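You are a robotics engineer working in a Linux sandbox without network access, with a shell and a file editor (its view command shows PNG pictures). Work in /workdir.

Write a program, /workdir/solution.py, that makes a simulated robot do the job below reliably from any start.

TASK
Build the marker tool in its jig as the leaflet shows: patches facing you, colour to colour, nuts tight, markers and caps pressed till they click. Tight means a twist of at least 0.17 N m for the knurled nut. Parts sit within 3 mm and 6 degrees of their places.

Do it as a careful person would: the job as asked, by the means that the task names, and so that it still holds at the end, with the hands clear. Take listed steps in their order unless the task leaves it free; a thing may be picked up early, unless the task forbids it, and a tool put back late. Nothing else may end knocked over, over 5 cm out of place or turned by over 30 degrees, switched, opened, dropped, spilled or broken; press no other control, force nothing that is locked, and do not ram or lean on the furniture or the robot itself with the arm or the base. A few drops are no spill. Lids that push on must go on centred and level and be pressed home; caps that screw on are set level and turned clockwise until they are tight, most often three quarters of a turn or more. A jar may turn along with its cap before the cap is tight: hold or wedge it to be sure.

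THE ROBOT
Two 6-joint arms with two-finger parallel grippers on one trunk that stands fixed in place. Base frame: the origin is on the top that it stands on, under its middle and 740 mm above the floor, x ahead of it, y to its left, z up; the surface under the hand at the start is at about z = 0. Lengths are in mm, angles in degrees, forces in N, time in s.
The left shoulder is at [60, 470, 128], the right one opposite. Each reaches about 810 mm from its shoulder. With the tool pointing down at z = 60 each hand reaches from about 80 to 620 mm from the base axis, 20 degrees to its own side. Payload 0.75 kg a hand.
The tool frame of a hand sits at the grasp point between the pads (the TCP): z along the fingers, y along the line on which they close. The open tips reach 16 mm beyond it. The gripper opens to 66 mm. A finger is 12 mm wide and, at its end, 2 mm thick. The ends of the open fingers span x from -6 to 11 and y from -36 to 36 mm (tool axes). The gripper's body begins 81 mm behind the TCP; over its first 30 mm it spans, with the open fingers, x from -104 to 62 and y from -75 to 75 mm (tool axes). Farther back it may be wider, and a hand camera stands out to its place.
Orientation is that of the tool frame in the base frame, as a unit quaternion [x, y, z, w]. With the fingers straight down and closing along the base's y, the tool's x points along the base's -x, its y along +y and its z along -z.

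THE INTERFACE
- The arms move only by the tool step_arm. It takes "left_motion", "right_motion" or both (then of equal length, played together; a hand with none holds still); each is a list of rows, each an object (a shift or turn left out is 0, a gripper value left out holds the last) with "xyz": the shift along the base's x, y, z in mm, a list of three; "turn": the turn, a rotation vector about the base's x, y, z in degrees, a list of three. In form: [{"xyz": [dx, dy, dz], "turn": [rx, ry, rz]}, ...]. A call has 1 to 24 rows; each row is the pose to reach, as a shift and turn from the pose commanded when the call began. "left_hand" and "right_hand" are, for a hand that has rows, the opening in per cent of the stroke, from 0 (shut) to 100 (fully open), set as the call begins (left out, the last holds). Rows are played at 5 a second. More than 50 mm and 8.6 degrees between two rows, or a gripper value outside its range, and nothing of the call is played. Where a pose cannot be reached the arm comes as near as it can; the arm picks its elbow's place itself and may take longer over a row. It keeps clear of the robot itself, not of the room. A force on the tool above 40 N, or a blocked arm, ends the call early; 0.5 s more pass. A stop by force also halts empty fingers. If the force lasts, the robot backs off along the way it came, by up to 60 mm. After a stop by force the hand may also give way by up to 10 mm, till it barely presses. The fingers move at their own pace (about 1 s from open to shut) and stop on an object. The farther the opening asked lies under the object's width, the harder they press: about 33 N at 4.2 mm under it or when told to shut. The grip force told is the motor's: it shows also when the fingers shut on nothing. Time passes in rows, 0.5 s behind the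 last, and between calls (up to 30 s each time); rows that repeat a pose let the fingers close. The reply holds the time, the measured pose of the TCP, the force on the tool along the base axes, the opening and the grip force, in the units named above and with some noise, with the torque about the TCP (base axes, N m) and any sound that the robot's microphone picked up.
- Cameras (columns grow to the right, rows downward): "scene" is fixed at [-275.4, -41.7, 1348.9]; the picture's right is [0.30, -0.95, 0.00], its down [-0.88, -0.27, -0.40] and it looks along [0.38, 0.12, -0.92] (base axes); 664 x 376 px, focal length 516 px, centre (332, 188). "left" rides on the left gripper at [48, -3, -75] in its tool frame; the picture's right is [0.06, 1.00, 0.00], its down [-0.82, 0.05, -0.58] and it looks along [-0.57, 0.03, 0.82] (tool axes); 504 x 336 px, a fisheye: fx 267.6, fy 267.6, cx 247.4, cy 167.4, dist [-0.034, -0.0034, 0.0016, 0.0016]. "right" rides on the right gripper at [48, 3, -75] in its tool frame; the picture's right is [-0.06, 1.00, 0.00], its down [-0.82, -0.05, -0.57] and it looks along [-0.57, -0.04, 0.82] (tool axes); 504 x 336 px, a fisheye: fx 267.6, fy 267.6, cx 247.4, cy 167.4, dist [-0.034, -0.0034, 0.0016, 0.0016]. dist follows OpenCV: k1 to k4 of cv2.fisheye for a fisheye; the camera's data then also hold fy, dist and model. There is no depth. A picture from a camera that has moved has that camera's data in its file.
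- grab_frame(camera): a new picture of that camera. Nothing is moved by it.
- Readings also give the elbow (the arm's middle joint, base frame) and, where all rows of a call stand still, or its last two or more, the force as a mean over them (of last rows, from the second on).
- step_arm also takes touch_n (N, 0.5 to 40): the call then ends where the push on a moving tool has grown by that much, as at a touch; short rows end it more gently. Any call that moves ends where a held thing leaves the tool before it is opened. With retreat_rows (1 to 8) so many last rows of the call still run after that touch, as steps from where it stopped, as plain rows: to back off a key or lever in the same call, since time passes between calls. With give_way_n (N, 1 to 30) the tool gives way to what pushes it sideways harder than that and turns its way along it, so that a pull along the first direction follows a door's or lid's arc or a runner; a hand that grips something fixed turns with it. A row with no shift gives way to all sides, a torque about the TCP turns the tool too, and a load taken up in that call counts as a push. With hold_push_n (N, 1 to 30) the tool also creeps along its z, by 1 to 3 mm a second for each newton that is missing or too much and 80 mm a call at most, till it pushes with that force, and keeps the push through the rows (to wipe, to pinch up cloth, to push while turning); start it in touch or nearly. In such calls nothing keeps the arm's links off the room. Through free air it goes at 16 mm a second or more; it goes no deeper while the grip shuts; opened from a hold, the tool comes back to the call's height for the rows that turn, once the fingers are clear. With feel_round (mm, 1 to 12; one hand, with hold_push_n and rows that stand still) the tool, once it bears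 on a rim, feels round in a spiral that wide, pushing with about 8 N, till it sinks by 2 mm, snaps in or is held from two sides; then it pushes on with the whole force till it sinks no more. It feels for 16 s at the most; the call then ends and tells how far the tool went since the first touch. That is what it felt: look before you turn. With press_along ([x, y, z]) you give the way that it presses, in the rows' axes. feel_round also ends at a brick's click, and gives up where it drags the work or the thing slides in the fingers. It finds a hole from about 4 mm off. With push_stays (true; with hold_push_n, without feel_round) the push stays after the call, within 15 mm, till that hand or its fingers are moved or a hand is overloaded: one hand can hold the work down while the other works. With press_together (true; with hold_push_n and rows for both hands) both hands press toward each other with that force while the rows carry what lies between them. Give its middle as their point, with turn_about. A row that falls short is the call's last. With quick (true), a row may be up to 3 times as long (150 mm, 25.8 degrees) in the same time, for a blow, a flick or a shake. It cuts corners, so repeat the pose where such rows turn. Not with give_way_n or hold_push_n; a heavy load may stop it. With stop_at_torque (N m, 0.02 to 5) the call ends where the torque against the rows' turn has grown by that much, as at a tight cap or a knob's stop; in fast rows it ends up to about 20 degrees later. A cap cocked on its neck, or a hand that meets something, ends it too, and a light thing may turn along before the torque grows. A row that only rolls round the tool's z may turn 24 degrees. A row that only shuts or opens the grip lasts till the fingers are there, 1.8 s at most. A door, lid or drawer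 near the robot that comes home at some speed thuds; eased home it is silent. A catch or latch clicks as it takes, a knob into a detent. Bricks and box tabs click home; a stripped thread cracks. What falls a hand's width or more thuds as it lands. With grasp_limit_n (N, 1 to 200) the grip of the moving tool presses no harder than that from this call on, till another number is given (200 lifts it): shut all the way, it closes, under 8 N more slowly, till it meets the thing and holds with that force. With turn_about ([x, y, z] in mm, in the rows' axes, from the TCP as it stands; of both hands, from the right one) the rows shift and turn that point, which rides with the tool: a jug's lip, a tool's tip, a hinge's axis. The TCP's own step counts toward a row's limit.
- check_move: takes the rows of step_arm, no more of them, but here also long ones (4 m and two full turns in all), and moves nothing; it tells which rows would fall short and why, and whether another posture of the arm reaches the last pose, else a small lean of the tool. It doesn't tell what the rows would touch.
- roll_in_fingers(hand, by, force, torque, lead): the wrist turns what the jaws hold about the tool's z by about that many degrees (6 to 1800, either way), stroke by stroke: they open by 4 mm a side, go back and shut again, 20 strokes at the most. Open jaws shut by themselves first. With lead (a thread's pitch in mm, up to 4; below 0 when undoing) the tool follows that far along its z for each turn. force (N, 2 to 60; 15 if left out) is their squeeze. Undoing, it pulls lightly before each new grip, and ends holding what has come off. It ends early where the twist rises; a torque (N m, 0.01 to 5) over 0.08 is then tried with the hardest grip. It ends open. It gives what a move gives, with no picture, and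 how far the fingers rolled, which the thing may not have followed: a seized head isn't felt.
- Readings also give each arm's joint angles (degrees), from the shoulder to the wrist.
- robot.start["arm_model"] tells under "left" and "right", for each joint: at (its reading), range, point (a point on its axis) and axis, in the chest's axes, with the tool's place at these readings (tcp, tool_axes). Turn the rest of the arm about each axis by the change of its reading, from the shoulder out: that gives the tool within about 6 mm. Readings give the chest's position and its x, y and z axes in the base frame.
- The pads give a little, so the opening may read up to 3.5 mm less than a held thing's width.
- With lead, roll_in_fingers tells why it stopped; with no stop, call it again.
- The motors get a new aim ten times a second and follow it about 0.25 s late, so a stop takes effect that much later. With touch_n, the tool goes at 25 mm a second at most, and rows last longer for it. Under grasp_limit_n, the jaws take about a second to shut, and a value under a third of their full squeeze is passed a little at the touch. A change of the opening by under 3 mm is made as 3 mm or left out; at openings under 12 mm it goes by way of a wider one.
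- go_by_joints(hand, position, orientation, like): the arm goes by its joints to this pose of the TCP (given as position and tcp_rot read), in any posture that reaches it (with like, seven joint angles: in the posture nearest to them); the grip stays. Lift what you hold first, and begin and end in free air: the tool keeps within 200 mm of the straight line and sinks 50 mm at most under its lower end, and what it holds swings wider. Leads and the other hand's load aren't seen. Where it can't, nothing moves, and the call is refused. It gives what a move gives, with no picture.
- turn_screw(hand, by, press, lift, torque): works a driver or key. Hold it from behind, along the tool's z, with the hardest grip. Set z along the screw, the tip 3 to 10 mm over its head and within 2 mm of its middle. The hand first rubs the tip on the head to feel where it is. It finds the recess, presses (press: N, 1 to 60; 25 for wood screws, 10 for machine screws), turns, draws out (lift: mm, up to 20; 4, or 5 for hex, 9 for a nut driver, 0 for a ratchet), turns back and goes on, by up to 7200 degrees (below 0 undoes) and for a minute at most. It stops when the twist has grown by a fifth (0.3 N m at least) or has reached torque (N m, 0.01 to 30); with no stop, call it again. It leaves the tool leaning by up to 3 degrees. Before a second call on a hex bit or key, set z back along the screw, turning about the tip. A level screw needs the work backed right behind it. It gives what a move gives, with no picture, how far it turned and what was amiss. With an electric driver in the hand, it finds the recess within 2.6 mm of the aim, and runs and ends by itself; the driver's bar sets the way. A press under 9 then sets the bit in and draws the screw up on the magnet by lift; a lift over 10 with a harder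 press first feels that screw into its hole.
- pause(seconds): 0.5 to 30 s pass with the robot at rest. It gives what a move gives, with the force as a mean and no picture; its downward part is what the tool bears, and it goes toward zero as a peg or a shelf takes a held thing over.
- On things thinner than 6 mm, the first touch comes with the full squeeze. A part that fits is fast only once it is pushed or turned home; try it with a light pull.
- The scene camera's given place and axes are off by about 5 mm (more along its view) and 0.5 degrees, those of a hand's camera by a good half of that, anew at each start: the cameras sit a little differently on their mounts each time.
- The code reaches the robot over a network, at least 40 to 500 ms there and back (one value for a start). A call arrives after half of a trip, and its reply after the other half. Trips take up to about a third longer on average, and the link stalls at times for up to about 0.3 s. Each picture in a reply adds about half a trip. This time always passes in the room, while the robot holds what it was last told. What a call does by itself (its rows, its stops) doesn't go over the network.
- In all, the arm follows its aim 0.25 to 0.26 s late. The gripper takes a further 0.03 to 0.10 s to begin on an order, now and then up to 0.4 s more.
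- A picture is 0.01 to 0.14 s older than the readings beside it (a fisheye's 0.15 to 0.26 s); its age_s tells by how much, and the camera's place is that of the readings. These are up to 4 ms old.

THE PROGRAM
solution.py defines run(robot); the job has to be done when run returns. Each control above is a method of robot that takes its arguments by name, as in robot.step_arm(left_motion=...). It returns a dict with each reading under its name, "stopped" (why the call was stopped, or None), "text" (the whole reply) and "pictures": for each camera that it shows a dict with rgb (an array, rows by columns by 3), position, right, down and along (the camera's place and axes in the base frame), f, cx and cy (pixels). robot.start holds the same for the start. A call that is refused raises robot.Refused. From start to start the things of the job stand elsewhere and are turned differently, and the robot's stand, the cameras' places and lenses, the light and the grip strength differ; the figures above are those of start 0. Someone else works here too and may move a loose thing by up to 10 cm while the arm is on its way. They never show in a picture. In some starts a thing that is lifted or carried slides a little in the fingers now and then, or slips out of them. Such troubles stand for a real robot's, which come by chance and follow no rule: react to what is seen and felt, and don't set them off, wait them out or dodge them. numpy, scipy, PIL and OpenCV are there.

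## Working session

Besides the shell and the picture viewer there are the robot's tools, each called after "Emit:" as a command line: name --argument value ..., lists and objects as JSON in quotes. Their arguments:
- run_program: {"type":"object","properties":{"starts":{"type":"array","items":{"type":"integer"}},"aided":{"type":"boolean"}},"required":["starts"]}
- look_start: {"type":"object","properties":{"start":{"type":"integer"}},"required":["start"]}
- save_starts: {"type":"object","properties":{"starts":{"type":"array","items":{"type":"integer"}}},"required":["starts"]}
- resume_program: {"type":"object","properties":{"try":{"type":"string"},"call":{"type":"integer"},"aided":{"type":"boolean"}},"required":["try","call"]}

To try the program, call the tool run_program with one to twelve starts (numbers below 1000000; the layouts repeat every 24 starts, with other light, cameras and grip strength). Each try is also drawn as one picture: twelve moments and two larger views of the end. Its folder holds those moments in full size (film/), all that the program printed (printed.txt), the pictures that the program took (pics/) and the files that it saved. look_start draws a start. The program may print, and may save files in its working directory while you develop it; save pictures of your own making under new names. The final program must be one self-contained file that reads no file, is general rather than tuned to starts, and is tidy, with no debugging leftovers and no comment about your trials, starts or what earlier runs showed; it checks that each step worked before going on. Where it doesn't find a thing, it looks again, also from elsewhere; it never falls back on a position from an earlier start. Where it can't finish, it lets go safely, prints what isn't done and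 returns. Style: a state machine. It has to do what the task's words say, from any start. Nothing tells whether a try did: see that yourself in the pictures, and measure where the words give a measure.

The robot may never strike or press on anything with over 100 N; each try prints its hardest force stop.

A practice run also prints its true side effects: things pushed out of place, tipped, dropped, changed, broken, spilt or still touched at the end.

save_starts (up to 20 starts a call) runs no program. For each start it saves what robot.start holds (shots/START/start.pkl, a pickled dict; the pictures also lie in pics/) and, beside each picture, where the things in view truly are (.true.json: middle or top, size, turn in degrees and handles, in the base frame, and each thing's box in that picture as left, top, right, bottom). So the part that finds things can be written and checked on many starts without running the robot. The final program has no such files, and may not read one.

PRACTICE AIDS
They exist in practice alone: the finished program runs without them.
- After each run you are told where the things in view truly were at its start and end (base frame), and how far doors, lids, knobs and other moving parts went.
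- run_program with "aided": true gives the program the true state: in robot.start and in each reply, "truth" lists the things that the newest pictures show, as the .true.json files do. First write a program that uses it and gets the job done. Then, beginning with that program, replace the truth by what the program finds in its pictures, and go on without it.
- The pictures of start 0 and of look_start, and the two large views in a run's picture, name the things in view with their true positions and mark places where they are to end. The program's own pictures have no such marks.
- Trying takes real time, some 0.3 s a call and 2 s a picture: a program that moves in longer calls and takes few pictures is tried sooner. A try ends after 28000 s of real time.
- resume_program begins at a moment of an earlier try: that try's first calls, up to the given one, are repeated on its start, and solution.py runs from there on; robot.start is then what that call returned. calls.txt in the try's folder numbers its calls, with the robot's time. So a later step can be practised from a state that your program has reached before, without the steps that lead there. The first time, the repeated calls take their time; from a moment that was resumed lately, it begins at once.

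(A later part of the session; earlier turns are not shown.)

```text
truly, at the end (base frame, mm): tool housing middle [220.0, 164.0, 59.0], turned -90.0 degrees; retaining plate middle [219.0, 165.0, 95.0], turned -90.0 degrees; orange plunger middle [220.0, 195.0, 81.0], turned -100.0 degrees; purple plunger middle [220.0, 165.0, 81.0], turned -38.0 degrees; teal plunger middle [220.0, 134.0, 81.0], turned 180.0 degrees; orange marker middle [220.0, 195.0, 127.0], turned 45.0 degrees; orange marker cap middle [220.0, 195.0, 175.0], turned 77.0 degrees; purple marker middle [220.0, 165.0, 127.0], turned -14.0 degrees; purple marker cap middle [220.0, 165.0, 175.0], turned 60.0 degrees; teal marker middle [220.0, 134.0, 127.0], turned 91.0 degrees; teal marker cap middle [220.0, 134.0, 175.0], turned -6.0 degrees; knurled nut middle [220.0, 99.0, 108.0], turned -33.0 degrees; knurled nut middle [220.0, 231.0, 108.0], turned -102.0 degrees; contour slice middle [275.0, -360.0, 31.0], turned -91.0 degrees; contour slice middle [385.0, -360.0, 43.0], turned -89.0 degrees; contour slice middle [275.0, -308.0, 33.0], turned -93.0 degrees
01] [ 0.43  0.37 -0.52]
  enter 13 [ 1.51 -0.79 14.11  1.05  1.29 -0.43] [-2.6  1.7  1.4]
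  sink 8 [ 0.57 -0.15  8.58  0.16 -0.28 -0.23] [ 8.1 -4.7  0. ]
  sink 4 [ 1.54  0.02  3.65  0.26 -0.26  0.07] [-2.6 -0.4  3.2]
  sink -1 [ 1.19 -1.53  1.42 -0.35 -0.01  0.28] [0.5 0.8 8.7]
  press 10 [ 0.66 -2.61  0.96 -0.75  0.4   0.46] [-2.39  2.1  13.92] None
  HEARD snap
  press 16 [ 0.68 -2.42 -0.07 -0.58  0.53  0.38] [-4.23  3.21 17.54] None
  drift [-0.1   1.42 -0.98] 0.45
  check [-0.4   0.02  2.35 -0.15  0.15 -0.  ] 0.58
[1026 t=1676] purple cap
  inspect orange cap [ 301.51 -176.92   15.22] [ 0.21 -0.97  0.1 ] 2 0.04
trouble: the orange cap is not where it was thought to be
[1033 t=1693] orange cap
  found orange cap [ 280.48 -133.65   15.56]
[1041 t=1705] orange cap
  inspect orange cap [ 280.53 -133.9    15.29] [-0.04  1.    0.02] 2 0.7
orange cap right aside cost 6.7 lean 90 27.2 35.2
  pick orange cap [ 1.4  -0.89  0.18 -0.9  -0.03 -0.85] 0.71
  pick orange cap [ 0.35  0.24  0.21  0.15  0.   -0.26] 0.73
  grip 14.0 [-0.56  0.11 -0.83 -0.19  0.08 -0.12]
  hold [ 0.5   1.06  0.37 -0.01 -0.53 -0.23] 0.67 14.0 1
  hold [ 0.58  1.08  0.17 -0.01 -0.37 -0.31] 0.68 14.0 2
  sink -0.3 [ 0.15  0.04  0.65 -0.01 -0.05 -0.06] [ 0.2 -0.5 11. ]
[1063 t=1741] orange cap
  inspect orange cap [139.66 -20.66   8.01] [1.   0.   0.01] 2 1.01
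orange cap left  cost 15.4 lean 55 35.2 35.2
  pick orange cap [ 0.43 -0.09  0.11 -0.    0.22 -0.04] 0.98
  pick orange cap [-0.55  0.11 -0.8  -0.    0.2   0.03] 1.02
  grip 14.0 [-0.19 -0.84 -0.75  0.11  0.13  0.09]
  hold [ 0.66  0.5  -0.85 -0.28  0.37  0.39] 0.79 14.0 1
  hold [ 0.66  0.56 -0.78 -0.38  0.41  0.54] 0.72 14.0 2
  anchor [-0.    0.34  4.34] 0.51
  anchor goal [-0.61 -2.01  0.  ] 4.48
  hold [ 0.69  0.58 -0.8  -0.41  0.44  0.58] 0.68 14.0 3
  anchor [0.   0.54 4.69] 0.52
  anchor goal [-0.6  -2.35  0.  ] 4.48
  aligned [ 0.16 -0.37  0.68] [ 0.49  0.63 -0.18]
  enter 13 [ 1.3  -0.53 12.99  1.26  2.17 -0.28] [-4.6  2.6  0.1]
  sink 8 [ 0.9   0.08  8.19 -0.06 -0.08 -0.05] [ 8.9 -5.6  0.2]
  sink 4 [ 0.83 -0.13  3.64  0.08 -0.11 -0.03] [1.4 1.4 4. ]
  sink -1 [ 0.6  -1.31  1.74 -0.42  0.01  0.02] [-0.3  1.2  7.6]
  press 10 [ 0.42 -1.92  1.31 -0.59  0.39  0.13] [-0.59  1.56 14.03] None
  HEARD snap
  press 16 [-0.13 -1.77  0.27 -0.6   0.92  0.43] [ 1.42  2.15 19.83] None
  drift [-0.17 -0.7   0.59] 0.47
  check [ 0.07  0.66  0.71 -0.02  0.22  0.  ] 0.66
[1099 t=1801] orange cap
the marker tool is built
real 1574 s cpu 242 s

start 254: the program ran to its end; ended at 1651 s after 969 calls; force stops 3, the hardest at 40 N; side effects: none; picture: runs/066_start254/film.png
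truly, at the start (base frame, mm): tool housing middle [141.0, 165.0, 49.0], turned -83.0 degrees; retaining plate middle [365.0, 463.0, 21.0], turned -86.0 degrees; coil spring middle [473.0, 418.0, 15.0], turned -120.0 degrees; orange plunger middle [345.0, 146.0, 25.0], turned -173.0 degrees; coil spring middle [121.0, 363.0, 15.0], turned -3.0 degrees; purple plunger middle [336.0, 269.0, 25.0], turned 151.0 degrees; coil spring middle [114.0, 281.0, 15.0], turned 100.0 degrees; teal plunger middle [400.0, 217.0, 25.0], turned 85.0 degrees; orange marker middle [371.0, -74.0, 69.0], turned 101.0 degrees; orange marker cap middle [40.0, 93.0, 8.0], turned 167.0 degrees; purple marker middle [380.0, -125.0, 69.0], turned 101.0 degrees; purple marker cap middle [457.0, 310.0, 8.0], turned -148.0 degrees; teal marker middle [361.0, -23.0, 69.0], turned 101.0 degrees; teal marker cap middle [461.0, -16.0, 8.0], turned 140.0 degrees; knurled nut middle [577.0, -105.0, 8.0], turned 70.0 degrees; knurled nut middle [332.0, 55.0, 8.0], turned -145.0 degrees
truly, at the end (base frame, mm): tool housing middle [270.0, 214.0, 59.0], turned -90.0 degrees; retaining plate middle [271.0, 214.0, 95.0], turned -90.0 degrees; orange plunger middle [270.0, 244.0, 81.0], turned 72.0 degrees; purple plunger middle [270.0, 215.0, 81.0], turned 47.0 degrees; teal plunger middle [271.0, 185.0, 81.0], turned 24.0 degrees; orange marker middle [270.0, 244.0, 127.0], turned 111.0 degrees; orange marker cap middle [270.0, 244.0, 175.0], turned 107.0 degrees; purple marker middle [270.0, 215.0, 127.0], turned 0.0 degrees; purple marker cap middle [270.0, 215.0, 175.0], turned 75.0 degrees; teal marker middle [271.0, 185.0, 127.0], turned 89.0 degrees; teal marker cap middle [271.0, 185.0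, 175.0], turned -136.0 degrees; knurled nut middle [270.0, 149.0, 108.0], turned 69.0 degrees; knurled nut middle [270.0, 281.0, 108.0], turned 35.0 degrees; peg board middle [334.0, 461.0, 10.0], turned -86.0 degrees; clamp bar middle [368.0, -541.0, 8.0], turned -91.0 degrees; contour slice middle [325.0, -310.0, 31.0], turned -91.0 degrees
0.55 -1.81  0.  ] 3.57
  hold [ 0.26  0.91 -1.03 -0.48  0.26  1.04] 0.6 14.2 3
  anchor [-0.   -0.35  2.56] 0.54
  anchor goal [-1.36 -0.89  0.  ] 6.0
  aligned [ 0.31 -0.02 14.1 ] [ 0.23 -0.38  0.22]
  enter 13 [ 1.46 -8.02 36.32 -2.17  2.95  0.78] [-9.3  3.2 38.4]
trouble: the orange cap does not go in
  hold [ 0.23  0.91 -1.02 -0.49  0.24  1.06] 0.61 14.2 3
  anchor [-0.    0.64  2.95] 0.56
  anchor goal [ 0.52 -0.38  0.  ] 4.41
  hold [ 0.23  0.86 -1.04 -0.45  0.25  0.97] 0.61 14.2 3
  anchor [-0.    1.79  2.39] 0.54
  anchor goal [ 1.67 -0.86  0.  ] 6.0
  aligned [ 0.71 -0.74 14.1 ] [-0.35  0.28  0.02]
  enter 13 [ 3.11 -8.61 37.4  -2.94  3.43  0.64] [-0.6  3.2  3.5]
trouble: the orange cap does not go in
  hold [ 0.27  1.01 -1.04 -0.55  0.22  1.2 ] 0.64 14.2 3
  sink -0.3 [ 0.77  0.55 -0.22 -0.14 -0.27 -0.04] [ 1.1  6.6 16.9]
[922 t=1586] orange cap
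  inspect orange cap [121.15 158.16   9.26] [-0.02  1.    0.02] 2 0.84
orange cap left  cost 12.2 lean 55 35.2 35.2
  pick orange cap [-0.2   0.27 -1.03 -0.95 -0.03  0.35] 0.89
  pick orange cap [ 0.3   0.05  0.18  0.03  0.   -0.02] 0.85
  grip 14.2 [ 0.02  0.06  0.41 -0.18  0.1   0.22]
  hold [-0.42  0.38 -0.18  0.01 -0.43 -0.  ] 0.75 14.2 1
  hold [-0.4   0.37 -0.15  0.03 -0.44 -0.03] 0.74 14.2 2
  anchor [-0.    1.44  2.12] 0.6
  anchor goal [0.58 0.08 0.  ] 5.25
  hold [-0.36  0.34 -0.2   0.03 -0.43 -0.04] 0.74 14.2 3
  anchor [-0.    1.09  2.23] 0.73
  anchor goal [ 0.32 -0.18  0.  ] 5.25
  aligned [ 0.09 -0.05 -0.25] [ 0.7   0.39 -0.64]
  enter 13 [ 1.91 -1.53 20.6   0.26  0.36 -0.18] [-4.9  3.   8.6]
trouble: the orange cap does not go in
  hold [-0.36  0.34 -0.21  0.03 -0.42 -0.04] 0.73 14.2 3
  anchor [-0.    1.14  1.84] 0.62
  anchor goal [1.75 1.05 0.  ] 5.44
  hold [-0.38  0.35 -0.17  0.02 -0.42 -0.03] 0.73 14.2 3
  anchor [-0.    0.89  2.86] 0.68
  anchor goal [1.98 0.15 0.  ] 5.44
  aligned [ 0.33 -0.08  0.48] [ 0.42  0.7  -0.28]
  enter 13 [ 0.91 -0.78 12.69  1.24  1.86 -0.57] [-2.1  5.1  1. ]
  sink 8 [-0.39  0.29  8.88  0.32 -0.11 -0.44] [ 6.9 -2.4  3.4]
  sink 4 [ 0.09 -0.24  3.43  0.3  -0.4  -0.57] [1.  2.4 5.7]
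  sink -1 [ 1.55 -1.25  0.96 -0.03 -0.61 -0.57] [-1.2  1.7  6.5]
  press 10 [ 1.99 -1.43  0.44 -0.37 -0.34  0.36] [ 1.23  2.01 15.21] None
  HEARD snap
  press 16 [ 1.54 -1.26 -0.78 -0.29 -0.1   0.45] [-1.8   4.61 18.37] None
  drift [ 2.39 -6.16  1.2 ] 0.55
  check [ 1.67  1.63 -1.51  0.11 -0.6  -0.  ] 0.52
[968 t=1647] orange cap
the marker tool is built
real 1515 s cpu 207 s

start 256: the program ran to its end; ended at 1316 s after 755 calls; force stops 0; side effects: none; picture: runs/066_start256/film.png
truly, at the start (base frame, mm): tool housing middle [368.0, 217.0, 49.0], turned 179.0 degrees; retaining plate middle [292.0, 443.0, 21.0], turned -98.0 degrees; coil spring middle [188.0, 485.0, 10.0], turned 78.0 degrees; orange plunger middle [503.0, 562.0, 25.0], turned 63.0 degrees; coil spring middle [398.0, 512.0, 15.0], turned -155.0 degrees; purple plunger middle [423.0, 389.0, 25.0], turned -136.0 degrees; coil spring middle [389.0, 302.0, 15.0], turned -158.0 degrees; teal plunger middle [480.0, 374.0, 25.0], turned -171.0 degrees; orange marker middle [303.0, -70.0, 69.0], turned 77.0 degrees; orange marker cap middle [230.0, -169.0, 8.0], turned 106.0 degrees; purple marker middle [291.0, -120.0, 69.0], turned 77.0 degrees; purple marker cap middle [416.0, 94.0, 8.0], turned 105.0 degrees; teal marker middle [315.0, -19.0, 69.0], turned 77.0 degrees; teal marker cap middle [473.0, 57.0, 8.0], turned -105.0 degrees; knurled nut middle [348.0, 77.0, 8.0], turned 102.0 degrees; knurled nut middle [248.0, 77.0, 8.0], turned -144.0 degrees
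truly, at the end (base frame, mm): tool housing middle [270.0, 215.0, 59.0], turned -90.0 degrees; retaining plate middle [270.0, 215.0, 95.0], turned 90.0 degrees; orange plunger middle [270.0, 245.0, 81.0], turned 34.0 degrees; purple plunger middle [270.0, 215.0, 81.0], turned 149.0 degrees; teal plunger middle [270.0, 185.0, 81.0], turned 145.0 degrees; orange marker middle [270.0, 245.0, 127.0], turned 61.0 degrees; orange marker cap middle [270.0, 245.0, 175.0], turned -57.0 degrees; purple marker middle [270.0, 215.0, 127.0], turned 62.0 degrees; purple marker cap middle [270.0, 215.0, 175.0], turned 76.0 degrees; teal marker middle [270.0, 185.0, 127.0], turned 90.0 degrees; teal marker cap middle [270.0, 185.0, 175.0], turned -151.0 degrees; knurled nut middle [270.0, 281.0, 108.0], turned 65.0 degrees; knurled nut middle [270.0, 149.0, 108.0], turned -124.0 degrees; peg board middle [262.0, 448.0, 10.0], turned -98.0 degrees; clamp bar middle [368.0, -541.0, 8.0], turned -91.0 degrees; contour slice middle [325.0, -310.0, 31.0], turned -91.0 degrees
-1.37 -0.83  0.23 -0.04] [-0.06  0.57 20.11] None
  drift [ 1.25 -5.37  0.21] 0.5
  check [ 0.6  -0.06  0.11 -0.27  0.02 -0.  ] 0.57
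[671 t=1159] purple cap
  inspect orange cap [ 226.09 -165.87    6.62] [-0.96 -0.28  0.  ] 2 1.15
orange cap right aside cost 11.0 lean 90 56.1 66
  pick orange cap [ 0.17  0.88  1.61  0.1  -0.33  0.44] 1.05
  pick orange cap [-0.1   0.1  -0.22 -0.03  0.12 -0.12] 0.96
  grip 48.3 [ 0.2  -0.54  0.5   0.11  0.02 -0.25]
  hold [ 1.29 -0.   -0.96 -0.05 -0.    0.1 ] 0.75 48.3 1
  hold [ 1.28 -0.   -0.9  -0.05 -0.    0.1 ] 0.77 48.3 2
  sink -0.3 [ 0.48  0.08  1.38  0.05 -0.28  0.13] [ 0.7  0.2 10.5]
[697 t=1212] orange cap
  inspect orange cap [140.47  -1.16   7.7 ] [1.   0.01 0.  ] 2 0.0
trouble: the orange cap is not where it was thought to be
[704 t=1231] orange cap
  found orange cap [141.4  -14.51   9.43]
[712 t=1242] orange cap
  inspect orange cap [140.72 -16.42   7.64] [1.   0.01 0.01] 2 0.72
orange cap left  cost 16.1 lean 65 35.2 35.2
  pick orange cap [ 0.31  2.63  0.06 -0.   -0.01 -0.3 ] 1.14
  pick orange cap [-0.13 -0.15 -0.03  0.   -0.14 -0.07] 1.1
  grip 14.5 [-0.02  0.03 -0.34  0.25  0.17  0.03]
  hold [-0.94  0.94 -0.4  -0.27  0.17  0.58] 0.76 14.5 1
  hold [-0.87  0.9  -0.31 -0.22  0.22  0.47] 0.72 14.5 2
  anchor [-0.    2.01  2.14] 0.55
  anchor goal [ 1.33 -1.52  0.  ] 4.7
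  hold [-0.86  0.89 -0.27 -0.21  0.2   0.46] 0.7 14.5 3
  anchor [-0.    1.92  1.94] 0.61
  anchor goal [ 1.35 -1.37  0.  ] 4.7
  aligned [-0.12  0.04 -0.4 ] [0.07 0.03 0.17]
  enter 13 [-0.09 -2.86 19.98 -0.76  1.33  0.41] [-7.8  2.1 10.5]
trouble: the orange cap does not go in
  hold [-0.87  0.91 -0.25 -0.2   0.19  0.43] 0.7 14.5 3
  anchor [-0.    1.82  1.71] 0.45
  anchor goal [ 1.41 -1.16  0.  ] 4.17
  hold [-0.87  0.92 -0.25 -0.21  0.19  0.44] 0.7 14.5 3
  anchor [-0.    1.94  1.74] 0.58
  anchor goal [ 1.48 -1.25  0.  ] 4.47
  aligned [ 0.3   0.14 -0.1 ] [-0.24  0.49 -0.03]
  enter 13 [ 1.63 -0.46 11.76  0.24  2.03 -0.19] [-6.8  0.  -0.5]
  sink 8 [ 1.19 -0.12  8.03 -0.02 -0.06  0.11] [ 9.4 -1.5 -1.6]
  sink 4 [ 1.4  -0.16  4.48 -0.04 -0.22 -0.02] [1.6 0.5 4.6]
  sink -1 [ 0.42 -0.49  0.26 -0.56  0.05  0.01] [ 2.9 -0.4  7.6]
  press 10 [ 0.56 -1.65 -0.08 -0.83  0.35  0.27] [ 2.63  0.57 12.86] None
  HEARD snap
  press 16 [ 0.18 -1.96 -1.3  -0.93  0.53 -0.02] [ 0.06  0.87 15.98] None
  drift [ 0.01 -2.09  1.83] 0.4
  check [ 1.32 -0.96  0.43 -0.11 -0.05  0.  ] 0.6
[754 t=1310] orange cap
the marker tool is built
real 1269 s cpu 161 s

start 260: the program ran to its end; ended at 1042 s after 529 calls; force stops 0; side effects: none; picture: runs/066_start260/film.png
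truly, at the start (base frame, mm): tool housing middle [330.0, 143.0, 49.0], turned -2.0 degrees; retaining plate middle [278.0, 410.0, 21.0], turned -92.0 degrees; coil spring middle [175.0, 538.0, 15.0], turned 35.0 degrees; orange plunger middle [63.0, 311.0, 25.0], turned 77.0 degrees; coil spring middle [235.0, 550.0, 15.0], turned 13.0 degrees; purple plunger middle [406.0, 472.0, 25.0], turned -58.0 degrees; coil spring middle [129.0, 183.0, 15.0], turned -171.0 degrees; teal plunger middle [372.0, 355.0, 25.0], turned -150.0 degrees; orange marker middle [341.0, -78.0, 69.0], turned 90.0 degrees; orange marker cap middle [77.0, -12.0, 8.0], turned -79.0 degrees; purple marker middle [340.0, -130.0, 69.0], turned 90.0 degrees; purple marker cap middle [401.0, 242.0, 8.0], turned -90.0 degrees; teal marker middle [341.0, -26.0, 69.0], turned 90.0 degrees; teal marker cap middle [135.0, 8.0, 8.0], turned 20.0 degrees; knurled nut middle [212.0, -45.0, 8.0], turned 133.0 degrees; knurled nut middle [402.0, -121.0, 8.0], turned 143.0 degrees
truly, at the end (base frame, mm): tool housing middle [220.0, 165.0, 59.0], turned -90.0 degrees; retaining plate middle [298.0, 357.0, 17.0], turned -89.0 degrees; orange plunger middle [220.0, 195.0, 81.0], turned -134.0 degrees; purple plunger middle [221.0, 166.0, 81.0], turned -147.0 degrees; teal plunger middle [220.0, 136.0, 81.0], turned 151.0 degrees; orange marker middle [341.0, -78.0, 69.0], turned 90.0 degrees; orange marker cap middle [77.0, -12.0, 8.0], turned -79.0 degrees; purple marker middle [340.0, -130.0, 69.0], turned 90.0 degrees; purple marker cap middle [401.0, 242.0, 8.0], turned -90.0 degrees; teal marker middle [341.0, -26.0, 69.0], turned 90.0 degrees; teal marker cap middle [135.0, 8.0, 8.0], turned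 20.0 degrees; knurled nut middle [212.0, -45.0, 8.0], turned 133.0 degrees; knurled nut middle [402.0, -121.0, 8.0], turned 143.0 degrees; contour slice middle [275.0, -360.0, 31.0], turned -91.0 degrees; contour slice middle [385.0, -360.0, 43.0], turned -89.0 degrees; peg board middle [247.0, 411.0, 10.0], turned -92.0 degrees
] 0.76
  anchor goal [0.7  0.43 0.58] 4.78
  hold [-0.2   0.52  0.04  0.07  0.36  0.  ] 0.59 16.8 3
  drift [ 0.74 -0.03  0.24] 0.78
  anchor [-0.19 -0.01 -0.1 ] 0.74
  anchor goal [0.9  0.4  0.13] 4.78
  aligned [ 0.11 -0.15 -0.66] [0.62 0.17 0.16]
  enter 26.5 [ 0.14  0.68 25.25  1.77  0.8   0.19] [-2.1  3.6  1.4]
  sink 21.5 [ 1.39 -0.84 20.37  0.18  0.05 -0.12] [ 4.1 -9.5  2.5]
  sink 0 [ 1.14 -0.1  -1.47  0.37  0.17  0.05] [ 1.  -1.6  4.3]
  drift [ 0.96 -0.8  -0.11] 0.71
  check [ 0.63  0.86 -0.32 -0.2  -0.    0.  ] 0.56
[366 t=668] purple plunger
orange plunger left  cost 8.6 lean 22 38 38
  pick orange plunger [-1.4   0.68 -0.61  0.24  0.01 -0.06] 0.91
  pick orange plunger [-0.2   0.03 -0.05 -0.    0.03  0.01] 0.93
  grip 16.6 [ 0.67  0.04  0.35 -0.13  0.16 -0.23]
  hold [ 1.56  0.7  -0.22 -0.09  0.6   0.03] 0.72 16.6 1
  hold [ 1.74  0.63 -0.29 -0.    0.81 -0.  ] 0.76 16.6 2
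  drift [ 1.07 -1.15 -0.11] 0.81
  anchor [-0.25  0.12 -0.07] 0.69
  anchor goal [ 1.65 -0.59 -0.19] 5.2
  hold [ 1.82  0.61 -0.41  0.01  0.85 -0.01] 0.76 16.6 3
  drift [ 0.95 -1.12 -0.17] 0.8
  anchor [-0.06  0.08 -0.22] 0.69
  anchor goal [ 1.58 -0.7  -0.42] 5.4
  aligned [0.19 0.07 0.78] [0.52 0.43 0.05]
  enter 26.5 [-0.18  0.98 27.91  1.37  1.07 -0.12] [-1.7  0.5  3.6]
  sink 21.5 [ 0.48  0.17 21.7  -0.21 -0.03 -0.03] [ 6.  -7.6  0.8]
  sink 0 [-0.04  0.99 -0.24 -0.15 -0.16 -0.07] [ 0.7 -1.8  6.1]
  drift [ 0.72 -0.47  0.04] 0.7
  check [ 0.03 -0.06 -1.94  0.02 -0.04 -0.  ] 0.74
[387 t=706] orange plunger
plate left  cost 4.4 lean 0 54 54
  pick plate [ 0.86 -0.34 -0.35 -0.1   2.62 -0.04] 0.96
  pick plate [ 0.04 -0.02  0.08 -0.01 -0.12  0.  ] 0.94
  grip 32.9 [ 0.13  0.63 -0.82  0.2  -0.32  0.14]
  hold [ 0.1   0.6  -0.04  0.05  0.04 -0.08] 0.77 32.9 1
trouble: the left arm was stopped: stopped in row 5 (left hand): the held thing left the tool; the commanded pose is now the measured one
[400 t=724] plate
trouble: the plate was not found
[448 t=827] plate
trouble: the plate was not found
[486 t=925] plate
  found plate [296.17 361.46   7.86]
[528 t=1033] plate
trouble: there is no way to take the plate
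[528 t=1033] plate
trouble: there is no way to take the plate
[528 t=1033] plate
trouble: there is no way to take the plate
[528 t=1033] plate
trouble: there is no way to take the plate
[528 t=1033] plate
trouble: there is no way to take the plate
not done: plate, nut, nut, teal marker, purple marker, orange marker, teal cap, purple cap, orange cap
real 1014 s cpu 164 s

start 261: the program ran to its end; ended at 2547 s after 1474 calls; force stops 9, the hardest at 42 N; side effects: none; picture: runs/066_start261/film.png
truly, at the start (base frame, mm): tool housing middle [306.0, 169.0, 49.0], turned 122.0 degrees; retaining plate middle [296.0, 405.0, 21.0], turned -90.0 degrees; coil spring middle [154.0, 188.0, 10.0], turned 86.0 degrees; orange plunger middle [356.0, 486.0, 25.0], turned 37.0 degrees; coil spring middle [63.0, 188.0, 15.0], turned -150.0 degrees; purple plunger middle [365.0, 425.0, 25.0], turned -79.0 degrees; coil spring middle [360.0, 315.0, 15.0], turned 29.0 degrees; teal plunger middle [77.0, 281.0, 25.0], turned 57.0 degrees; orange marker middle [319.0, -90.0, 69.0], turned 55.0 degrees; orange marker cap middle [362.0, 37.0, 8.0], turned -123.0 degrees; purple marker middle [289.0, -132.0, 69.0], turned 55.0 degrees; purple marker cap middle [98.0, 190.0, 8.0], turned 141.0 degrees; teal marker middle [349.0, -48.0, 69.0], turned 55.0 degrees; teal marker cap middle [264.0, -194.0, 8.0], turned 22.0 degrees; knurled nut middle [113.0, 87.0, 8.0], turned 63.0 degrees; knurled nut middle [76.0, -57.0, 8.0], turned -175.0 degrees
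truly, at the end (base frame, mm): tool housing middle [220.0, 165.0, 59.0], turned -90.0 degrees; retaining plate middle [296.0, 405.0, 21.0], turned -90.0 degrees; coil spring middle [219.0, 197.0, 97.0], turned 19.0 degrees; orange plunger middle [347.0, 479.0, 11.0], turned 24.0 degrees; purple plunger middle [220.0, 166.0, 81.0], turned -124.0 degrees; teal plunger middle [220.0, 135.0, 81.0], turned 56.0 degrees; orange marker middle [319.0, -90.0, 69.0], turned 55.0 degrees; orange marker cap middle [362.0, 37.0, 8.0], turned -123.0 degrees; purple marker middle [289.0, -132.0, 69.0], turned 55.0 degrees; purple marker cap middle [98.0, 190.0, 8.0], turned 141.0 degrees; teal marker middle [349.0, -48.0, 69.0], turned 55.0 degrees; teal marker cap middle [264.0, -194.0, 8.0], turned 22.0 degrees; knurled nut middle [113.0, 87.0, 8.0], turned 63.0 degrees; knurled nut middle [76.0, -57.0, 8.0], turned -175.0 degrees; contour slice middle [275.0, -360.0, 31.0], turned -91.0 degrees; peg board middle [265.0, 405.0, 10.0], turned -90.0 degrees
-0.26 -0.07] 0.69 16.5 3
  drift [-0.97 -1.02 -0.06] 0.66
  anchor [-0.33 -0.15  0.25] 0.65
  anchor goal [-1.12 -0.46  0.19] 6.0
  aligned [-0.43  0.12 14.84] [-0.22 -0.79  0.1 ]
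  enter 26.5 [ -2.9  -10.74  47.13  -1.47   2.78   1.24] [ 1.  -0.1  0.8]
trouble: the orange plunger does not go in
  hold [-0.03  0.01  0.   -0.01 -0.05 -0.03] 0.79 16.5 1
  drift [-1.1  -0.91 -0.01] 0.63
  anchor [ 0.12  0.06 -0.22] 0.6
  anchor goal [-1.76 -1.61 -0.2 ] 6.0
  hold [-0.01  0.01 -0.01 -0.01 -0.03 -0.02] 0.8 16.5 1
  drift [-1.1  -0.72  0.28] 0.67
  anchor [0.02 0.04 0.19] 0.62
  anchor goal [-1.92 -1.31  0.5 ] 6.0
  hold [ 0.    0.   -0.02 -0.    0.01 -0.  ] 0.81 16.5 2
  sink -0.3 [ 0.25  0.4   1.06  0.17  0.24 -0.36] [ 1.6 -2.6  9.6]
[1410 t=2432] orange plunger
  inspect orange plunger [359.3  479.76  11.32] [ 0.48 -0.88  0.  ] 2 0.14
trouble: the orange plunger is not where it was thought to be
[1417 t=2448] orange plunger
  found orange plunger [346.77 479.75  11.08]
[1426 t=2464] orange plunger
  inspect orange plunger [346.52 480.37  11.42] [-0.54  0.84  0.01] 2 0.46
orange plunger left  cost 16.3 lean 45 38 38
  pick orange plunger [ 1.51  1.44 -0.11 -0.11 -0.09 -4.04] 0.94
  pick orange plunger [ 0.29 -0.18  0.15  0.16  0.11  0.02] 0.9
  grip 16.5 [-0.79  1.13 -0.49 -0.18 -0.23  0.09]
  hold [-0.64 -0.09 -0.35  0.14 -1.1   0.14] 0.75 16.5 1
  hold [-0.64 -0.13 -0.32  0.17 -1.12  0.17] 0.73 16.5 2
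  drift [-0.84  0.7   0.21] 0.64
  anchor [0.31 0.12 0.14] 0.56
  anchor goal [-0.71  1.13  0.36] 6.0
  hold [-0.53 -0.1  -0.09  0.13 -0.73  0.13] 0.67 16.5 3
  drift [-0.8   0.73  0.23] 0.65
  anchor [0.34 0.1  0.14] 0.58
  anchor goal [-0.63  1.18  0.37] 6.0
trouble: the left arm was stopped: stopped in row 2 (left hand): the force on the tool passed its limit at 40 N (the readings are from after the stop); the commanded pose is now the measured one
  hold [-0.49  0.14  0.01 -0.06 -0.37 -0.06] 0.6 16.5 3
  drift [-0.81  0.79  0.28] 0.64
  anchor [0.26 0.22 0.09] 0.56
  anchor goal [-0.55  1.27  0.37] 6.0
trouble: the left arm was stopped: stopped in row 4 (left hand): the force on the tool passed its limit at 40 N (the readings are from after the stop); the commanded pose is now the measured one
  hold [ 0.04 -0.06  0.09  0.05  0.14  0.03] 0.63 16.5 1
  sink -0.3 [-0.15 -0.8   0.09 -0.17 -0.09  0.12] [-10.1   3.3   9.3]
not done: orange plunger, plate, nut, nut, teal marker, purple marker, orange marker, teal cap, purple cap, orange cap
real 1861 s cpu 290 s
```

```bash
cd /workdir; for r in runs/066*; do echo $r; grep -E "^trouble" $r/printed.txt | cut -c1-110 | sort | uniq -c; done
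```

```text
runs/066_start240
      1 trouble: the orange cap is not where it was thought to be
      1 trouble: the plate does not go in
      1 trouble: the purple cap is not where it was thought to be
runs/066_start242
      1 trouble: the spring does not go in
runs/066_start243
     12 trouble: the left arm has no free way
      4 trouble: the nut does not go onto its stud
      1 trouble: the spring is not where it was thought to be
runs/066_start244
      1 trouble: the plate does not go in
      1 trouble: the spring does not go in
      1 trouble: the spring is not where it was thought to be
runs/066_start246
      2 trouble: the nut does not go onto its stud
      1 trouble: the spring does not go in
      1 trouble: the spring is not where it was thought to be
runs/066_start249
      1 trouble: the nut is not where it was
      1 trouble: the purple cap does not go in
      3 trouble: the spring does not go in
      1 trouble: the teal cap is not where it was thought to be
runs/066_start250
      2 trouble: the plate does not go in
      1 trouble: the spring does not go in
runs/066_start252
      1 trouble: the nut does not go onto its stud
      1 trouble: the orange cap is not where it was thought to be
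      1 trouble: the orange plunger does not go in
      6 trouble: the spring does not go in
runs/066_start254
      5 trouble: the orange cap does not go in
      1 trouble: the spring does not go in
      2 trouble: the spring is not where it was thought to be
runs/066_start256
      1 trouble: the orange cap does not go in
      1 trouble: the orange cap is not where it was thought to be
      1 trouble: the orange plunger does not go in
      2 trouble: the purple cap does not go in
      1 trouble: the spring is not where it was thought to be
runs/066_start260
      1 trouble: the left arm was stopped: stopped in row 5 (left hand): the held thing left the tool; the commanded p
      2 trouble: the plate was not found
      2 trouble: the spring does not go in
      1 trouble: the spring is not where it was thought to be
      5 trouble: there is no way to take the plate
runs/066_start261
      2 trouble: the left arm was stopped: stopped in row 2 (left hand): the force on the tool passed its limit at 40 
      3 trouble: the left arm was stopped: stopped in row 4 (left hand): the force on the tool passed its limit at 40 
     14 trouble: the orange plunger does not go in
      2 trouble: the orange plunger is not where it was
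      3 trouble: the orange plunger is not where it was thought to be
     18 trouble: the spring does not go in
```

```bash
cd /workdir && awk '/plate left/{f=1} f' runs/066_start243/printed.txt | cut -c1-150 | grep -v "^  roll" | sed -n 20,125p
```

```text
  sink 6 [ 0.67  0.03  6.3  -0.07 -0.15  0.11] [ 6.2 -6.7 -0.4]
  sink 0 [-0.33 -0.04  0.9  -0.31  0.09 -0.03] [1.2 1.1 2. ]
  drift [0.43 1.36 4.  ] 0.74
  check [-1.27 -0.94 -3.61 -0.28  0.06  0.13] 0.71
[311 t=586] plate
nut left  cost 4.1 lean 0 43.2 43.2
  pick nut [ 0.33 -0.72  0.25 -0.37 -0.12 -0.  ] 0.77
  pick nut [ 0.23 -0.29  0.37 -0.16 -0.29  0.06] 0.85
  grip 22.3 [ 1.16  0.49 -0.11  0.05  0.17 -0.12]
  hold [ 0.47  0.48 -0.67  0.74 -0.07 -0.  ] 0.69 22.3 1
  hold [ 0.45  0.41 -0.71  0.92 -0.15 -0.01] 0.64 22.3 2
  drift [0.47 0.25 1.44] 0.63
  anchor [-0.02 -0.03  0.27] 0.67
  anchor goal [0.28 0.   1.89] 4.04
  hold [ 0.45  0.41 -0.75  0.94 -0.21 -0.01] 0.62 22.3 3
  drift [0.5  0.21 1.92] 0.66
  anchor [-0.02  0.03  0.25] 0.68
  anchor goal [ 0.13 -0.07  2.36] 4.28
  aligned [-0.34  0.27  0.12] [0.54 0.8  0.11]
  enter 4 [ 0.65 -0.51  4.28  0.95  1.18  0.15] [-5.   6.  -0.8]
  nudge 1.25 [-1.   -0.46  4.46] [-5.37  9.48 -2.99]
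  nut [  -0.87   -0.75    5.17    1.31    1.47 -111.99] 0.66 [-3.33  3.39 19.99]
  nut [-0.95 -1.    4.79  0.92 -0.75 -0.  ] 0.63 [ 0.4   1.33 22.87]
  nut [-0.6  -1.15  4.56  0.16 -0.97 -0.01] 0.64 [ 0.31  0.77 22.9 ]
  nut [-0.07 -0.94  3.74  0.04 -0.74 -0.  ] 0.66 [ 0.3   0.59 23.93]
  nut [-0.67 -1.11  2.96 -0.29 -0.73 -0.  ] 0.65 [ 0.43  0.98 23.37]
  nut [-0.82 -0.55  1.28  0.61 -1.23 -0.  ] 0.66 [ 1.05  0.26 23.33]
  nut [ 0.48  0.63  0.34  0.69  0.12 -0.  ] 0.66 [-1.74 -1.98 22.5 ]
  nut [ 0.19  0.78  0.28  1.09  0.47 -0.  ] 0.64 [-0.42 -0.87 21.35]
  nut [ 0.75  0.39 -0.03  0.97 -0.05 -0.  ] 0.66 [-0.66 -0.51 21.61]
  nut [-1.48  0.86 -0.09  0.2   0.02  0.  ] 0.67 [-4.26  0.19 21.5 ]
  tighten [0.27 0.33 0.33] 0.31 21.8
  drift [-0.75  0.54  0.28] 0.64
  check [-0.64 -0.19  3.59 -0.06 -0.07  0.  ] 0.6
  drift [ 0.01 -0.01  0.16] 0.65
  drift [-0.15  1.02  0.14] 0.63
  drift [-0.65 -0.15 -0.5 ] 0.72
  check [-0.03  0.15  0.46 -0.22  0.07 -0.  ] 0.62
[406 t=767] nut
nut left  cost 7.7 lean 0 43.2 43.2
  pick nut [-0.36  0.35  0.42  0.23 -0.26  0.  ] 0.77
  pick nut [-0.29  0.12  0.64  0.02 -0.19 -0.02] 0.81
  grip 21.4 [-1.33  0.93  3.76 -0.28 -0.49 -0.17]
  hold [-0.8   0.43 -1.91  0.95 -0.76 -0.01] 0.54 21.1 1
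  hold [-0.82  0.38 -2.09  1.12 -0.91 -0.02] 0.56 21.1 2
  drift [ 0.3  -0.27  3.4 ] 0.8
  anchor [-0.12 -0.09  0.28] 0.82
  anchor goal [-0.22 -0.38  3.69] 4.12
  hold [-0.84  0.35 -2.13  1.19 -0.95 -0.02] 0.56 21.1 3
  drift [ 0.34 -0.19  3.53] 0.84
  anchor [ 0.02 -0.01  0.16] 0.85
  anchor goal [-0.29 -0.19  3.68] 4.12
  aligned [-0.3  -0.16  0.24] [0.32 0.65 0.02]
  enter 4 [-0.29 -0.    3.62  0.92  1.06  0.06] [-1.9  4.4  0.9]
  nudge 3.74 [0.57 3.5  3.41] [ 5.02 -9.37  0.36]
  nudge 7.93 [1.01 7.7  3.52] [ 4.91 -9.69  0.31]
trouble: the nut does not go onto its stud
  hold [-0.83  0.32 -2.15  1.25 -0.93 -0.02] 0.55 21.1 3
  drift [0.46 0.08 3.33] 0.83
  anchor [ 0.03 -0.04  0.32] 0.85
  anchor goal [-0.19  0.11  3.65] 3.96
  hold [-0.84  0.33 -2.18  1.22 -0.97 -0.02] 0.56 21.1 3
  drift [0.52 0.08 3.47] 0.85
  anchor [-0.01 -0.02  0.18] 0.86
  anchor goal [-0.13  0.05  3.65] 3.98
  aligned [-0.04  0.27  0.01] [ 0.32  0.18 -0.2 ]
  enter 4 [ 0.11  0.61  3.15  0.84  0.52 -0.23] [-3.3  5.7 -1.4]
  nudge 4.34 [0.06 4.03 4.12] [ 5.58 -9.89  0.59]
  nudge 8.3 [0.06 7.9  5.03] [ 5.28 -9.46  0.32]
trouble: the nut does not go onto its stud
  hold [-0.84  0.33 -2.18  1.22 -0.97 -0.02] 0.56 21.1 3
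  drift [0.33 0.22 3.51] 0.83
  anchor [ 0.04 -0.    0.35] 0.84
  anchor goal [-0.06 -0.67  3.9 ] 3.86
  hold [-0.84  0.35 -2.18  1.19 -0.96 -0.02] 0.56 21.1 3
  drift [0.52 0.05 3.65] 0.84
  anchor [-0.05 -0.02  0.15] 0.85
  anchor goal [ 0.02 -0.92  3.85] 3.88
  aligned [-0.84  0.04 -0.09] [0.41 0.56 0.03]
  enter 4 [-0.49 -0.73  4.68  0.61  0.73  0.06] [-1.6  3.6  0.4]
  nudge 4.99 [0.16 4.98 4.28] [ 4.6  -9.97  0.29]
  nudge 7.87 [-0.89  7.83  4.83] [ 4.95 -9.25 -0.48]
trouble: the nut does not go onto its stud
  hold [-0.84  0.36 -2.2   1.17 -0.97 -0.02] 0.56 21.1 3
  drift [ 0.6  -0.03  3.94] 0.81
  anchor [-0.12 -0.01  0.36] 0.83
  anchor goal [-0.01  0.9   4.34] 2.6
  hold [-0.85  0.36 -2.2   1.13 -0.99 -0.02] 0.56 21.1 3
  drift [ 0.55 -0.11  3.93] 0.84
  anchor [-0.11 -0.01  0.18] 0.85
  anchor goal [-0.05  0.82  4.14] 3.5
  aligned [-0.15  0.34 -0.44] [0.71 0.33 0.2 ]
  enter 4 [-0.32  0.24  4.44  1.07  0.5   0.23] [-3.3  3.6  1.7]
  nudge 4.87 [-1.05  3.81  6.72] [ 5.09 -9.42  0.35]
  nudge 8.33 [-1.86  7.3   6.49] [ 5.21 -9.35  0.58]
trouble: the nut does not go onto its stud
trouble: the left arm has no free way
trouble: the left arm has no free way
trouble: the left arm has no free way
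trouble: the left arm has no free way
trouble: the left arm has no free way
trouble: the left arm has no free way
trouble: the left arm has no free way
trouble: the left arm has no free way
trouble: the left arm has no free way
trouble: the left arm has no free way
```

```bash
cd /workdir && cat src/k_cell.py; head -30 runs/066_start243/printed.txt | cut -c1-200; grep -E "drift|check|^\[|grip" runs/066_start243/printed.txt | cut -c1-70 | head -75
```

```text
# ------------------------------------------------------------------ the cell

PARK = {"left": (300, 470, 260), "right": (300, -470, 260)}
# Place of the tool, heading of the camera, lean and its heading.
SURVEY = {
    "left": [((190, 270, 200), -15, -20, -5), ((180, 140, 210), 0, -25, -20), ((190, 260, 210), 25, 20, -155),
             ((350, 110, 180), 70, 25, -110), ((420, 470, 210), 155, -25, 170), ((340, 420, 210), 25, -25, 30),
             ((260, 440, 220), 15, -20, 0), ((410, 460, 190), 25, 30, -145), ((220, 430, 180), -45, 0, 0),
             ((170, 80, 210), 125, 30, -35), ((390, 280, 210), 165, 20, -20), ((410, 490, 250), -170, 30, 20)],
    "right": [((390, -110, 230), -65, 20, 100), ((390, -40, 200), -35, 25, 130), ((160, 30, 200), 5, 20, 160),
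              ((170, -110, 220), 95, -20, 90), ((310, -100, 190), 95, -20, 85), ((320, -180, 190), 100, 5, -55),
              ((350, -170, 200), 160, 20, -35), ((410, -100, 230), -180, 30, -25)],
}


class Cell:
    """The two arms in their room, and what they have found there."""

    def __init__(self, robot):
        self.robot, self.room = robot, Room()
        self.left, self.right = self.arms = [Arm(self, side) for side in ("left", "right")]
        self.views, self.combings, self.clicks = [], 0, 0
        self.jig, self.loaded = None, False

    def call(self, name, **arguments):
        reply = getattr(self.robot, name)(**arguments)
        if reply.get("heard"): print("  HEARD", reply["heard"])  # DEV
        self.clicks += any(word in str(reply.get("heard")) for word in ("snap", "click"))
        if "left_position" in reply:
            for arm in self.arms:
                arm.take(reply)
                if arm.load is not None:
                    arm.load.T = arm.T @ arm.hold
        return reply

    def picture(self, arm):
        return View(arm, self.call("grab_frame", camera=arm.side)["pictures"][arm.side])

    def travel(self, arm, q, rest=2, width=None):
        """Goes to joint readings through free air, after the other arm has made room."""
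        for other in self.arms:
            if other is not arm and q is not None:
                self.park(other)
        self.go(arm, q, rest, width)

    def park(self, arm):
        if norm(arm.T[:3, 3] - PARK[arm.side]) > 40:
            self.go(arm, reachable(arm, pose(PARK[arm.side], tool_turn(0))), 0)

    def go(self, arm, q, rest, width=None):
        """The fingers narrow before the way, and widen after it."""
        if width is not None and width < arm.width - 2:
            arm.grip(width, 4)
        way = None if q is None else self.room.way(arm, q, arm.width)
        if way is None:
            raise Trouble(f"the {arm.side} arm has no free way")
        arm.follow(way, rest=rest)
        if width is not None and width > arm.width + 2:
            arm.grip(width, 4)

    def look_from(self, arm, q):
        self.travel(arm, q, width=66 if arm.load is None else None)
        return self.picture(arm)

    def arm_for(self, point):
        return self.left if point[1] > -30 else self.right

    def look_at(self, point, looks, far=150.0, skip=(), slant=5):
        """Views of a point along about the given headings."""
        arm, views = self.arm_for(point), []
        for look in looks:
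            q = viewpoint(self.room, arm, point, look, far, skip, slant)
            if q is not None and self.room.way(arm, q, 66, False) is not None:
                views.append(self.look_from(arm, q))
        return views

    def look_over(self):
        """Views of the whole bench, with both hands."""
        views = []
        for arm in self.arms:
            for point, *turns in SURVEY[arm.side]:
                for lift in (0, 50):
                    q = reachable(arm, pose(point + lift * EZ, tool_turn(*turns)))
                    if q is not None and self.room.clearance(arm, q, 66) > 5 and self.room.way(arm, q, 66, False) is not None:
                        views.append(self.look_from(arm, q))
                        break
        return views

    def comb(self):
        """Closer views of the whole bench, from other sides each time."""
        self.combings += 1
        views = []
        for row, y in enumerate(range(540, -240, -130)):
            for column, x in enumerate((150, 310, 470)[::1 - 2 * (row % 2)]):
                point = np.array([x, y, 0.0])
                swing = wrap(100 * (row + column) + 70 * self.combings, 240)
                views += self.look_at(point, [azimuth(point - self.arm_for(point).shoulder) + swing], 240, self.room.things)
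        return views

    def add(self, kind, T, colour=None, shape=None):
        self.room.things.append(Thing(kind, shape or SHAPES[kind], T, colour))
        return self.room.things[-1]

    def survey(self):
        """Looks over the bench with both hands, calibrates the arms and finds the large things."""
        room = self.room
        guess = self.add("leaflet", pose((455, 200, 0), about(1, 30)), shape=Shape([(0, 10, -260, 260, 0, 330)]))
        try:
            self.views = self.look_over()
        finally:
            room.things.remove(guess)
        points = calibrate(self.arms, self.views)
        for arm in self.arms:
            balance_colours(arm, self.views)
        jig, share = find_big("jig", Chart(self.views, (80, 420, 0, 400)), [], yaws=range(78, 103, 3))
        if share < 0.4:
            raise Trouble("the jig was not found")
        for arm in self.arms:
            arm.fix[14] -= jig[2, 3]
        for view in self.views:
            view.set_pose(shifted(view.T, -jig[2, 3] * EZ))
        self.jig = self.add("jig", flat_pose(*jig[:2, 3], 0, yaw_of(jig) - 180))
        bench = self.jig.T @ flat_pose(0, 0, 0, 90)
        room.wall = place(bench, (0, 436, 0))[1]
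        self.add("other kit", bench, shape=Shape([(-60, 215, -900, -405, 0, 80), (250, 420, -900, -535, 0, 260)]))
        room.things.append(find_leaflet(bench, points - jig[2, 3] * EZ, self.views, room.standing()))
        chart = Chart(self.views, step=2.5)
        for kind, yaws in (("marker rack", range(-150, -30, 4)), ("plate rack", range(-150, -30, 4))):
            T, share = find_big(kind, chart, room.standing(), yaws=yaws)
            if share > 0.35:
                self.add(kind, T)

    def drift(self, views):
        """The small motion from the surveyed jig to the one in some views: what the arm's calibration leaves there."""
        jig, shape = self.jig, SHAPES["loaded jig" if self.loaded else "jig"]
        others = [t for t in self.room.standing(jig) if not (self.loaded and t.kind == "housing")]
        fits = [fit_edges(shape, jig.T @ pose(along * EX), views, (1.5, 1.5, 1, 0.1, 0.1, 0.2), others)
                for along in (0, -2.5, 2.5, -5, 5)]
        T, share = max(fits, key=lambda fit: fit[1] - 0.004 * norm(fit[0][:3, 3] - jig.T[:3, 3]) ** 2)
        print("  drift", T[:3, 3] - jig.T[:3, 3], round(share, 2))  # DEV
        return T @ inverse(jig.T) if share > 0.4 else pose()

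    @property
    def holes(self):
        return [t.T @ pose((x, 0, 8.5)) for t in self.room.things if t.kind == "marker rack" for x in (-52, 0, 52)]

    def fill_rack(self, markers):
        """Takes markers that did not show to stand in the rack's other holes, till a closer look tells."""
        free = [T for T in self.holes if all(m.T is None or norm(m.T - T) > 5 for m in markers)]
        for marker, T in zip([m for m in markers if m.T is None], free):
            marker.T = T

    def detect(self, lost, views, bounds=BENCH, blanks=()):
        """Looks for lost parts in the views, the plainest kinds first. Blanks are places known to be empty."""
        room, fine, coarse = self.room, Chart(views, bounds, 2.0), Chart(views, bounds, 3.0)
        of = lambda *kinds: [part for part in lost if part.kind in kinds and part.T is None]
        for part in lost:
            part.T = None
        for part in of("housing"):
            T, share = find_big("housing", fine, room.standing(), yaws=range(0, 180, 4))
            if share > 0.4:
                part.T = T if patches_lead(T, views, room.standing()) > 0 else T @ flat_pose(0, 0, 0, 180)
        for part in of("plate"):
            T, share = find_big("plate", fine, room.standing(), (16.0, 0.0), range(0, 180, 4))
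            part.T = T if share > 0.4 else None
        for part in of("marker"):
            shown = [colour_shown(part, T, views, room.standing()) for T in self.holes]
            part.T = self.holes[np.argmax(shown)] if max(shown, default=0) > 0.3 else None
        if of("nut"):
            for part, (found, likeness) in zip(of("nut"), find_nuts(fine, room.standing())):
                part.T = found.T if likeness > 0.5 else None
        for colour, *sought in [(colour, "plunger", "cap", "marker") for colour in COLOURS] + [(None, "spring"), (None, "nut")]:
            wanted = [part for part in of(*sought) if part.colour == colour]
            kinds = sorted({part.kind for part in wanted})
            readings = find_blobs(coarse, kinds, colour, room.standing(), 5 if colour else 10) if wanted else []
            for found, contrast in readings:
                part = next((part for part in wanted if part.kind == found.kind and part.T is None), None)
                if part is not None and contrast > 0.4 and all(norm(found.middle - p) > 15 for p in blanks):
                    part.T = found.T
973 705 [12 17 17 41 38 48 29 41 29 30  9 49 50 47 22 32 36 35 64 59] [0.08 0.05 0.07 0.02 0.03 0.02]
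1330 1030 [20 26 38 51 56 74 48 66 53 42 33 71 65 63 34 33 46 53 74 84] [0.08 0.07 0.11 0.02 0.02 0.03]
[]
[45 t=75] housing
  inspect orange cap [268.44 189.77  19.17] [0.97 0.26 0.01] 2 0.87
orange cap left aside cost 11.5 lean 90 66 66
  pick orange cap [-0.99 -0.03 -1.54 -0.17  0.61  0.24] 1.11
  pick orange cap [ 0.03 -0.04  0.3   0.01 -0.03 -0.06] 1.11
  grip 48.2 [-0.3  -0.92 -0.44 -0.34  0.16 -0.29]
  hold [ 1.13 -0.01 -0.98 -0.02 -0.    0.07] 0.8 48.2 1
  hold [ 1.11 -0.01 -0.94 -0.01  0.    0.04] 0.81 48.2 2
  sink -0.3 [ 0.63 -0.1   1.26 -0.1  -0.02 -0.11] [-1.1  8.7  4.2]
[72 t=163] orange cap
housing left  cost 3.7 lean 0 54 54
  pick housing [-0.66  0.57 -0.27  0.27  0.48 -0.25] 0.97
  pick housing [-0.06 -0.19  0.01 -0.15 -0.03  0.07] 0.95
  grip 33.4 [ 0.4  -0.88 -0.12  0.19  0.03  0.06]
  hold [ 0.    0.06 -0.16  0.62  0.08 -0.08] 0.75 33.4 1
  hold [ 0.14  0.28 -0.25  0.45  0.21 -0.01] 0.78 33.4 2
  drift [-0.37 -0.8   0.41] 0.68
  anchor [ 0.13 -0.    0.07] 0.69
  anchor goal [-0.36 -0.92  0.48] 2.84
  hold [ 0.09  0.52 -0.22  0.27  0.19  0.  ] 0.78 33.4 3
  drift [ 0.61 -3.04  3.3 ] 0.52
  anchor [-0.8   0.02  0.07] 0.54
  anchor goal [ 0.61 -2.27  3.37] 2.97
  aligned [ 0.07 -0.21  0.34] [-0.15 -0.42  0.12]
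  enter 3 [-0.41  1.05  5.8   0.41  0.24  0.23] [-2.5  5.2  5.2]
  sink -3 [ 0.47  0.45  1.14 -0.06 -0.1   0.11] [-0.7 -0.9 19.3]
  drift [0.42 0.44 0.52] 0.78
[]
[45 t=75] housing
  grip 48.2 [-0.3  -0.92 -0.44 -0.34  0.16 -0.29]
[72 t=163] orange cap
  grip 33.4 [ 0.4  -0.88 -0.12  0.19  0.03  0.06]
  drift [-0.37 -0.8   0.41] 0.68
  drift [ 0.61 -3.04  3.3 ] 0.52
  drift [0.42 0.44 0.52] 0.78
  drift [-0.27 -0.26 -0.32] 0.66
  check [-0.1   0.01 -0.38 -0.09 -0.66 -0.14] 0.66
[100 t=212] housing
[104 t=222] spring
[112 t=236] spring
  grip 19.0 [-0.53 -0.27 -0.66 -0.09 -0.33  0.07]
  drift [-0.81 -0.06  0.33] 0.61
  drift [-0.64  0.15  0.48] 0.62
[146 t=292] spring
  grip 19.4 [ 1.16 -0.36  0.27  0.18 -0.19 -0.13]
  drift [-0.59 -0.17  0.3 ] 0.63
  drift [-0.22  0.04  0.73] 0.63
[187 t=367] spring
  grip 19.7 [ 0.21 -0.41 -0.53 -0.28  0.09 -0.24]
  drift [ 0.43 -0.43  0.62] 0.67
  drift [ 0.51 -0.36  0.7 ] 0.67
[221 t=427] spring
  grip 16.8 [-0.63  0.58  0.7   0.13 -0.06 -0.17]
  drift [ 0.64 -0.45  2.7 ] 0.72
  drift [ 0.63 -0.42  2.39] 0.66
  drift [ 0.28 -0.59  0.75] 0.66
  check [-0.49  0.01 -1.48  0.05 -0.13 -0.  ] 0.63
[243 t=465] teal plunger
  grip 16.8 [ 0.22 -0.49  0.04  0.11 -0.    0.12]
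  drift [ 0.6  -0.51  1.31] 0.66
  drift [ 0.76 -0.28  1.5 ] 0.65
  drift [0.26 0.23 1.02] 0.63
  check [-0.45  0.33 -1.98 -0.06 -0.19 -0.  ] 0.6
[265 t=507] purple plunger
  grip 16.6 [ 0.1  -2.1  -0.15  0.29 -0.23  0.12]
  drift [-0.06  0.5   0.74] 0.6
  drift [0.28 0.12 1.35] 0.61
  drift [0.4  0.11 1.35] 0.62
  check [-0.44  0.45 -2.95 -0.11 -0.17 -0.  ] 0.61
[287 t=546] orange plunger
  grip 33.1 [-0.   -0.14  0.09 -0.21  0.   -0.12]
  drift [ 0.13  0.1  -0.15] 0.66
  drift [-0.19  0.35  0.57] 0.35
  drift [-0.26  0.06  0.12] 0.42
  drift [0.43 1.36 4.  ] 0.74
  check [-1.27 -0.94 -3.61 -0.28  0.06  0.13] 0.71
[311 t=586] plate
  grip 22.3 [ 1.16  0.49 -0.11  0.05  0.17 -0.12]
  drift [0.47 0.25 1.44] 0.63
  drift [0.5  0.21 1.92] 0.66
  drift [-0.75  0.54  0.28] 0.64
  check [-0.64 -0.19  3.59 -0.06 -0.07  0.  ] 0.6
  drift [ 0.01 -0.01  0.16] 0.65
  drift [-0.15  1.02  0.14] 0.63
  drift [-0.65 -0.15 -0.5 ] 0.72
  check [-0.03  0.15  0.46 -0.22  0.07 -0.  ] 0.62
[406 t=767] nut
  grip 21.4 [-1.33  0.93  3.76 -0.28 -0.49 -0.17]
  drift [ 0.3  -0.27  3.4 ] 0.8
  drift [ 0.34 -0.19  3.53] 0.84
  drift [0.46 0.08 3.33] 0.83
  drift [0.52 0.08 3.47] 0.85
  drift [0.33 0.22 3.51] 0.83
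  drift [0.52 0.05 3.65] 0.84
  drift [ 0.6  -0.03  3.94] 0.81
  drift [ 0.55 -0.11  3.93] 0.84
```

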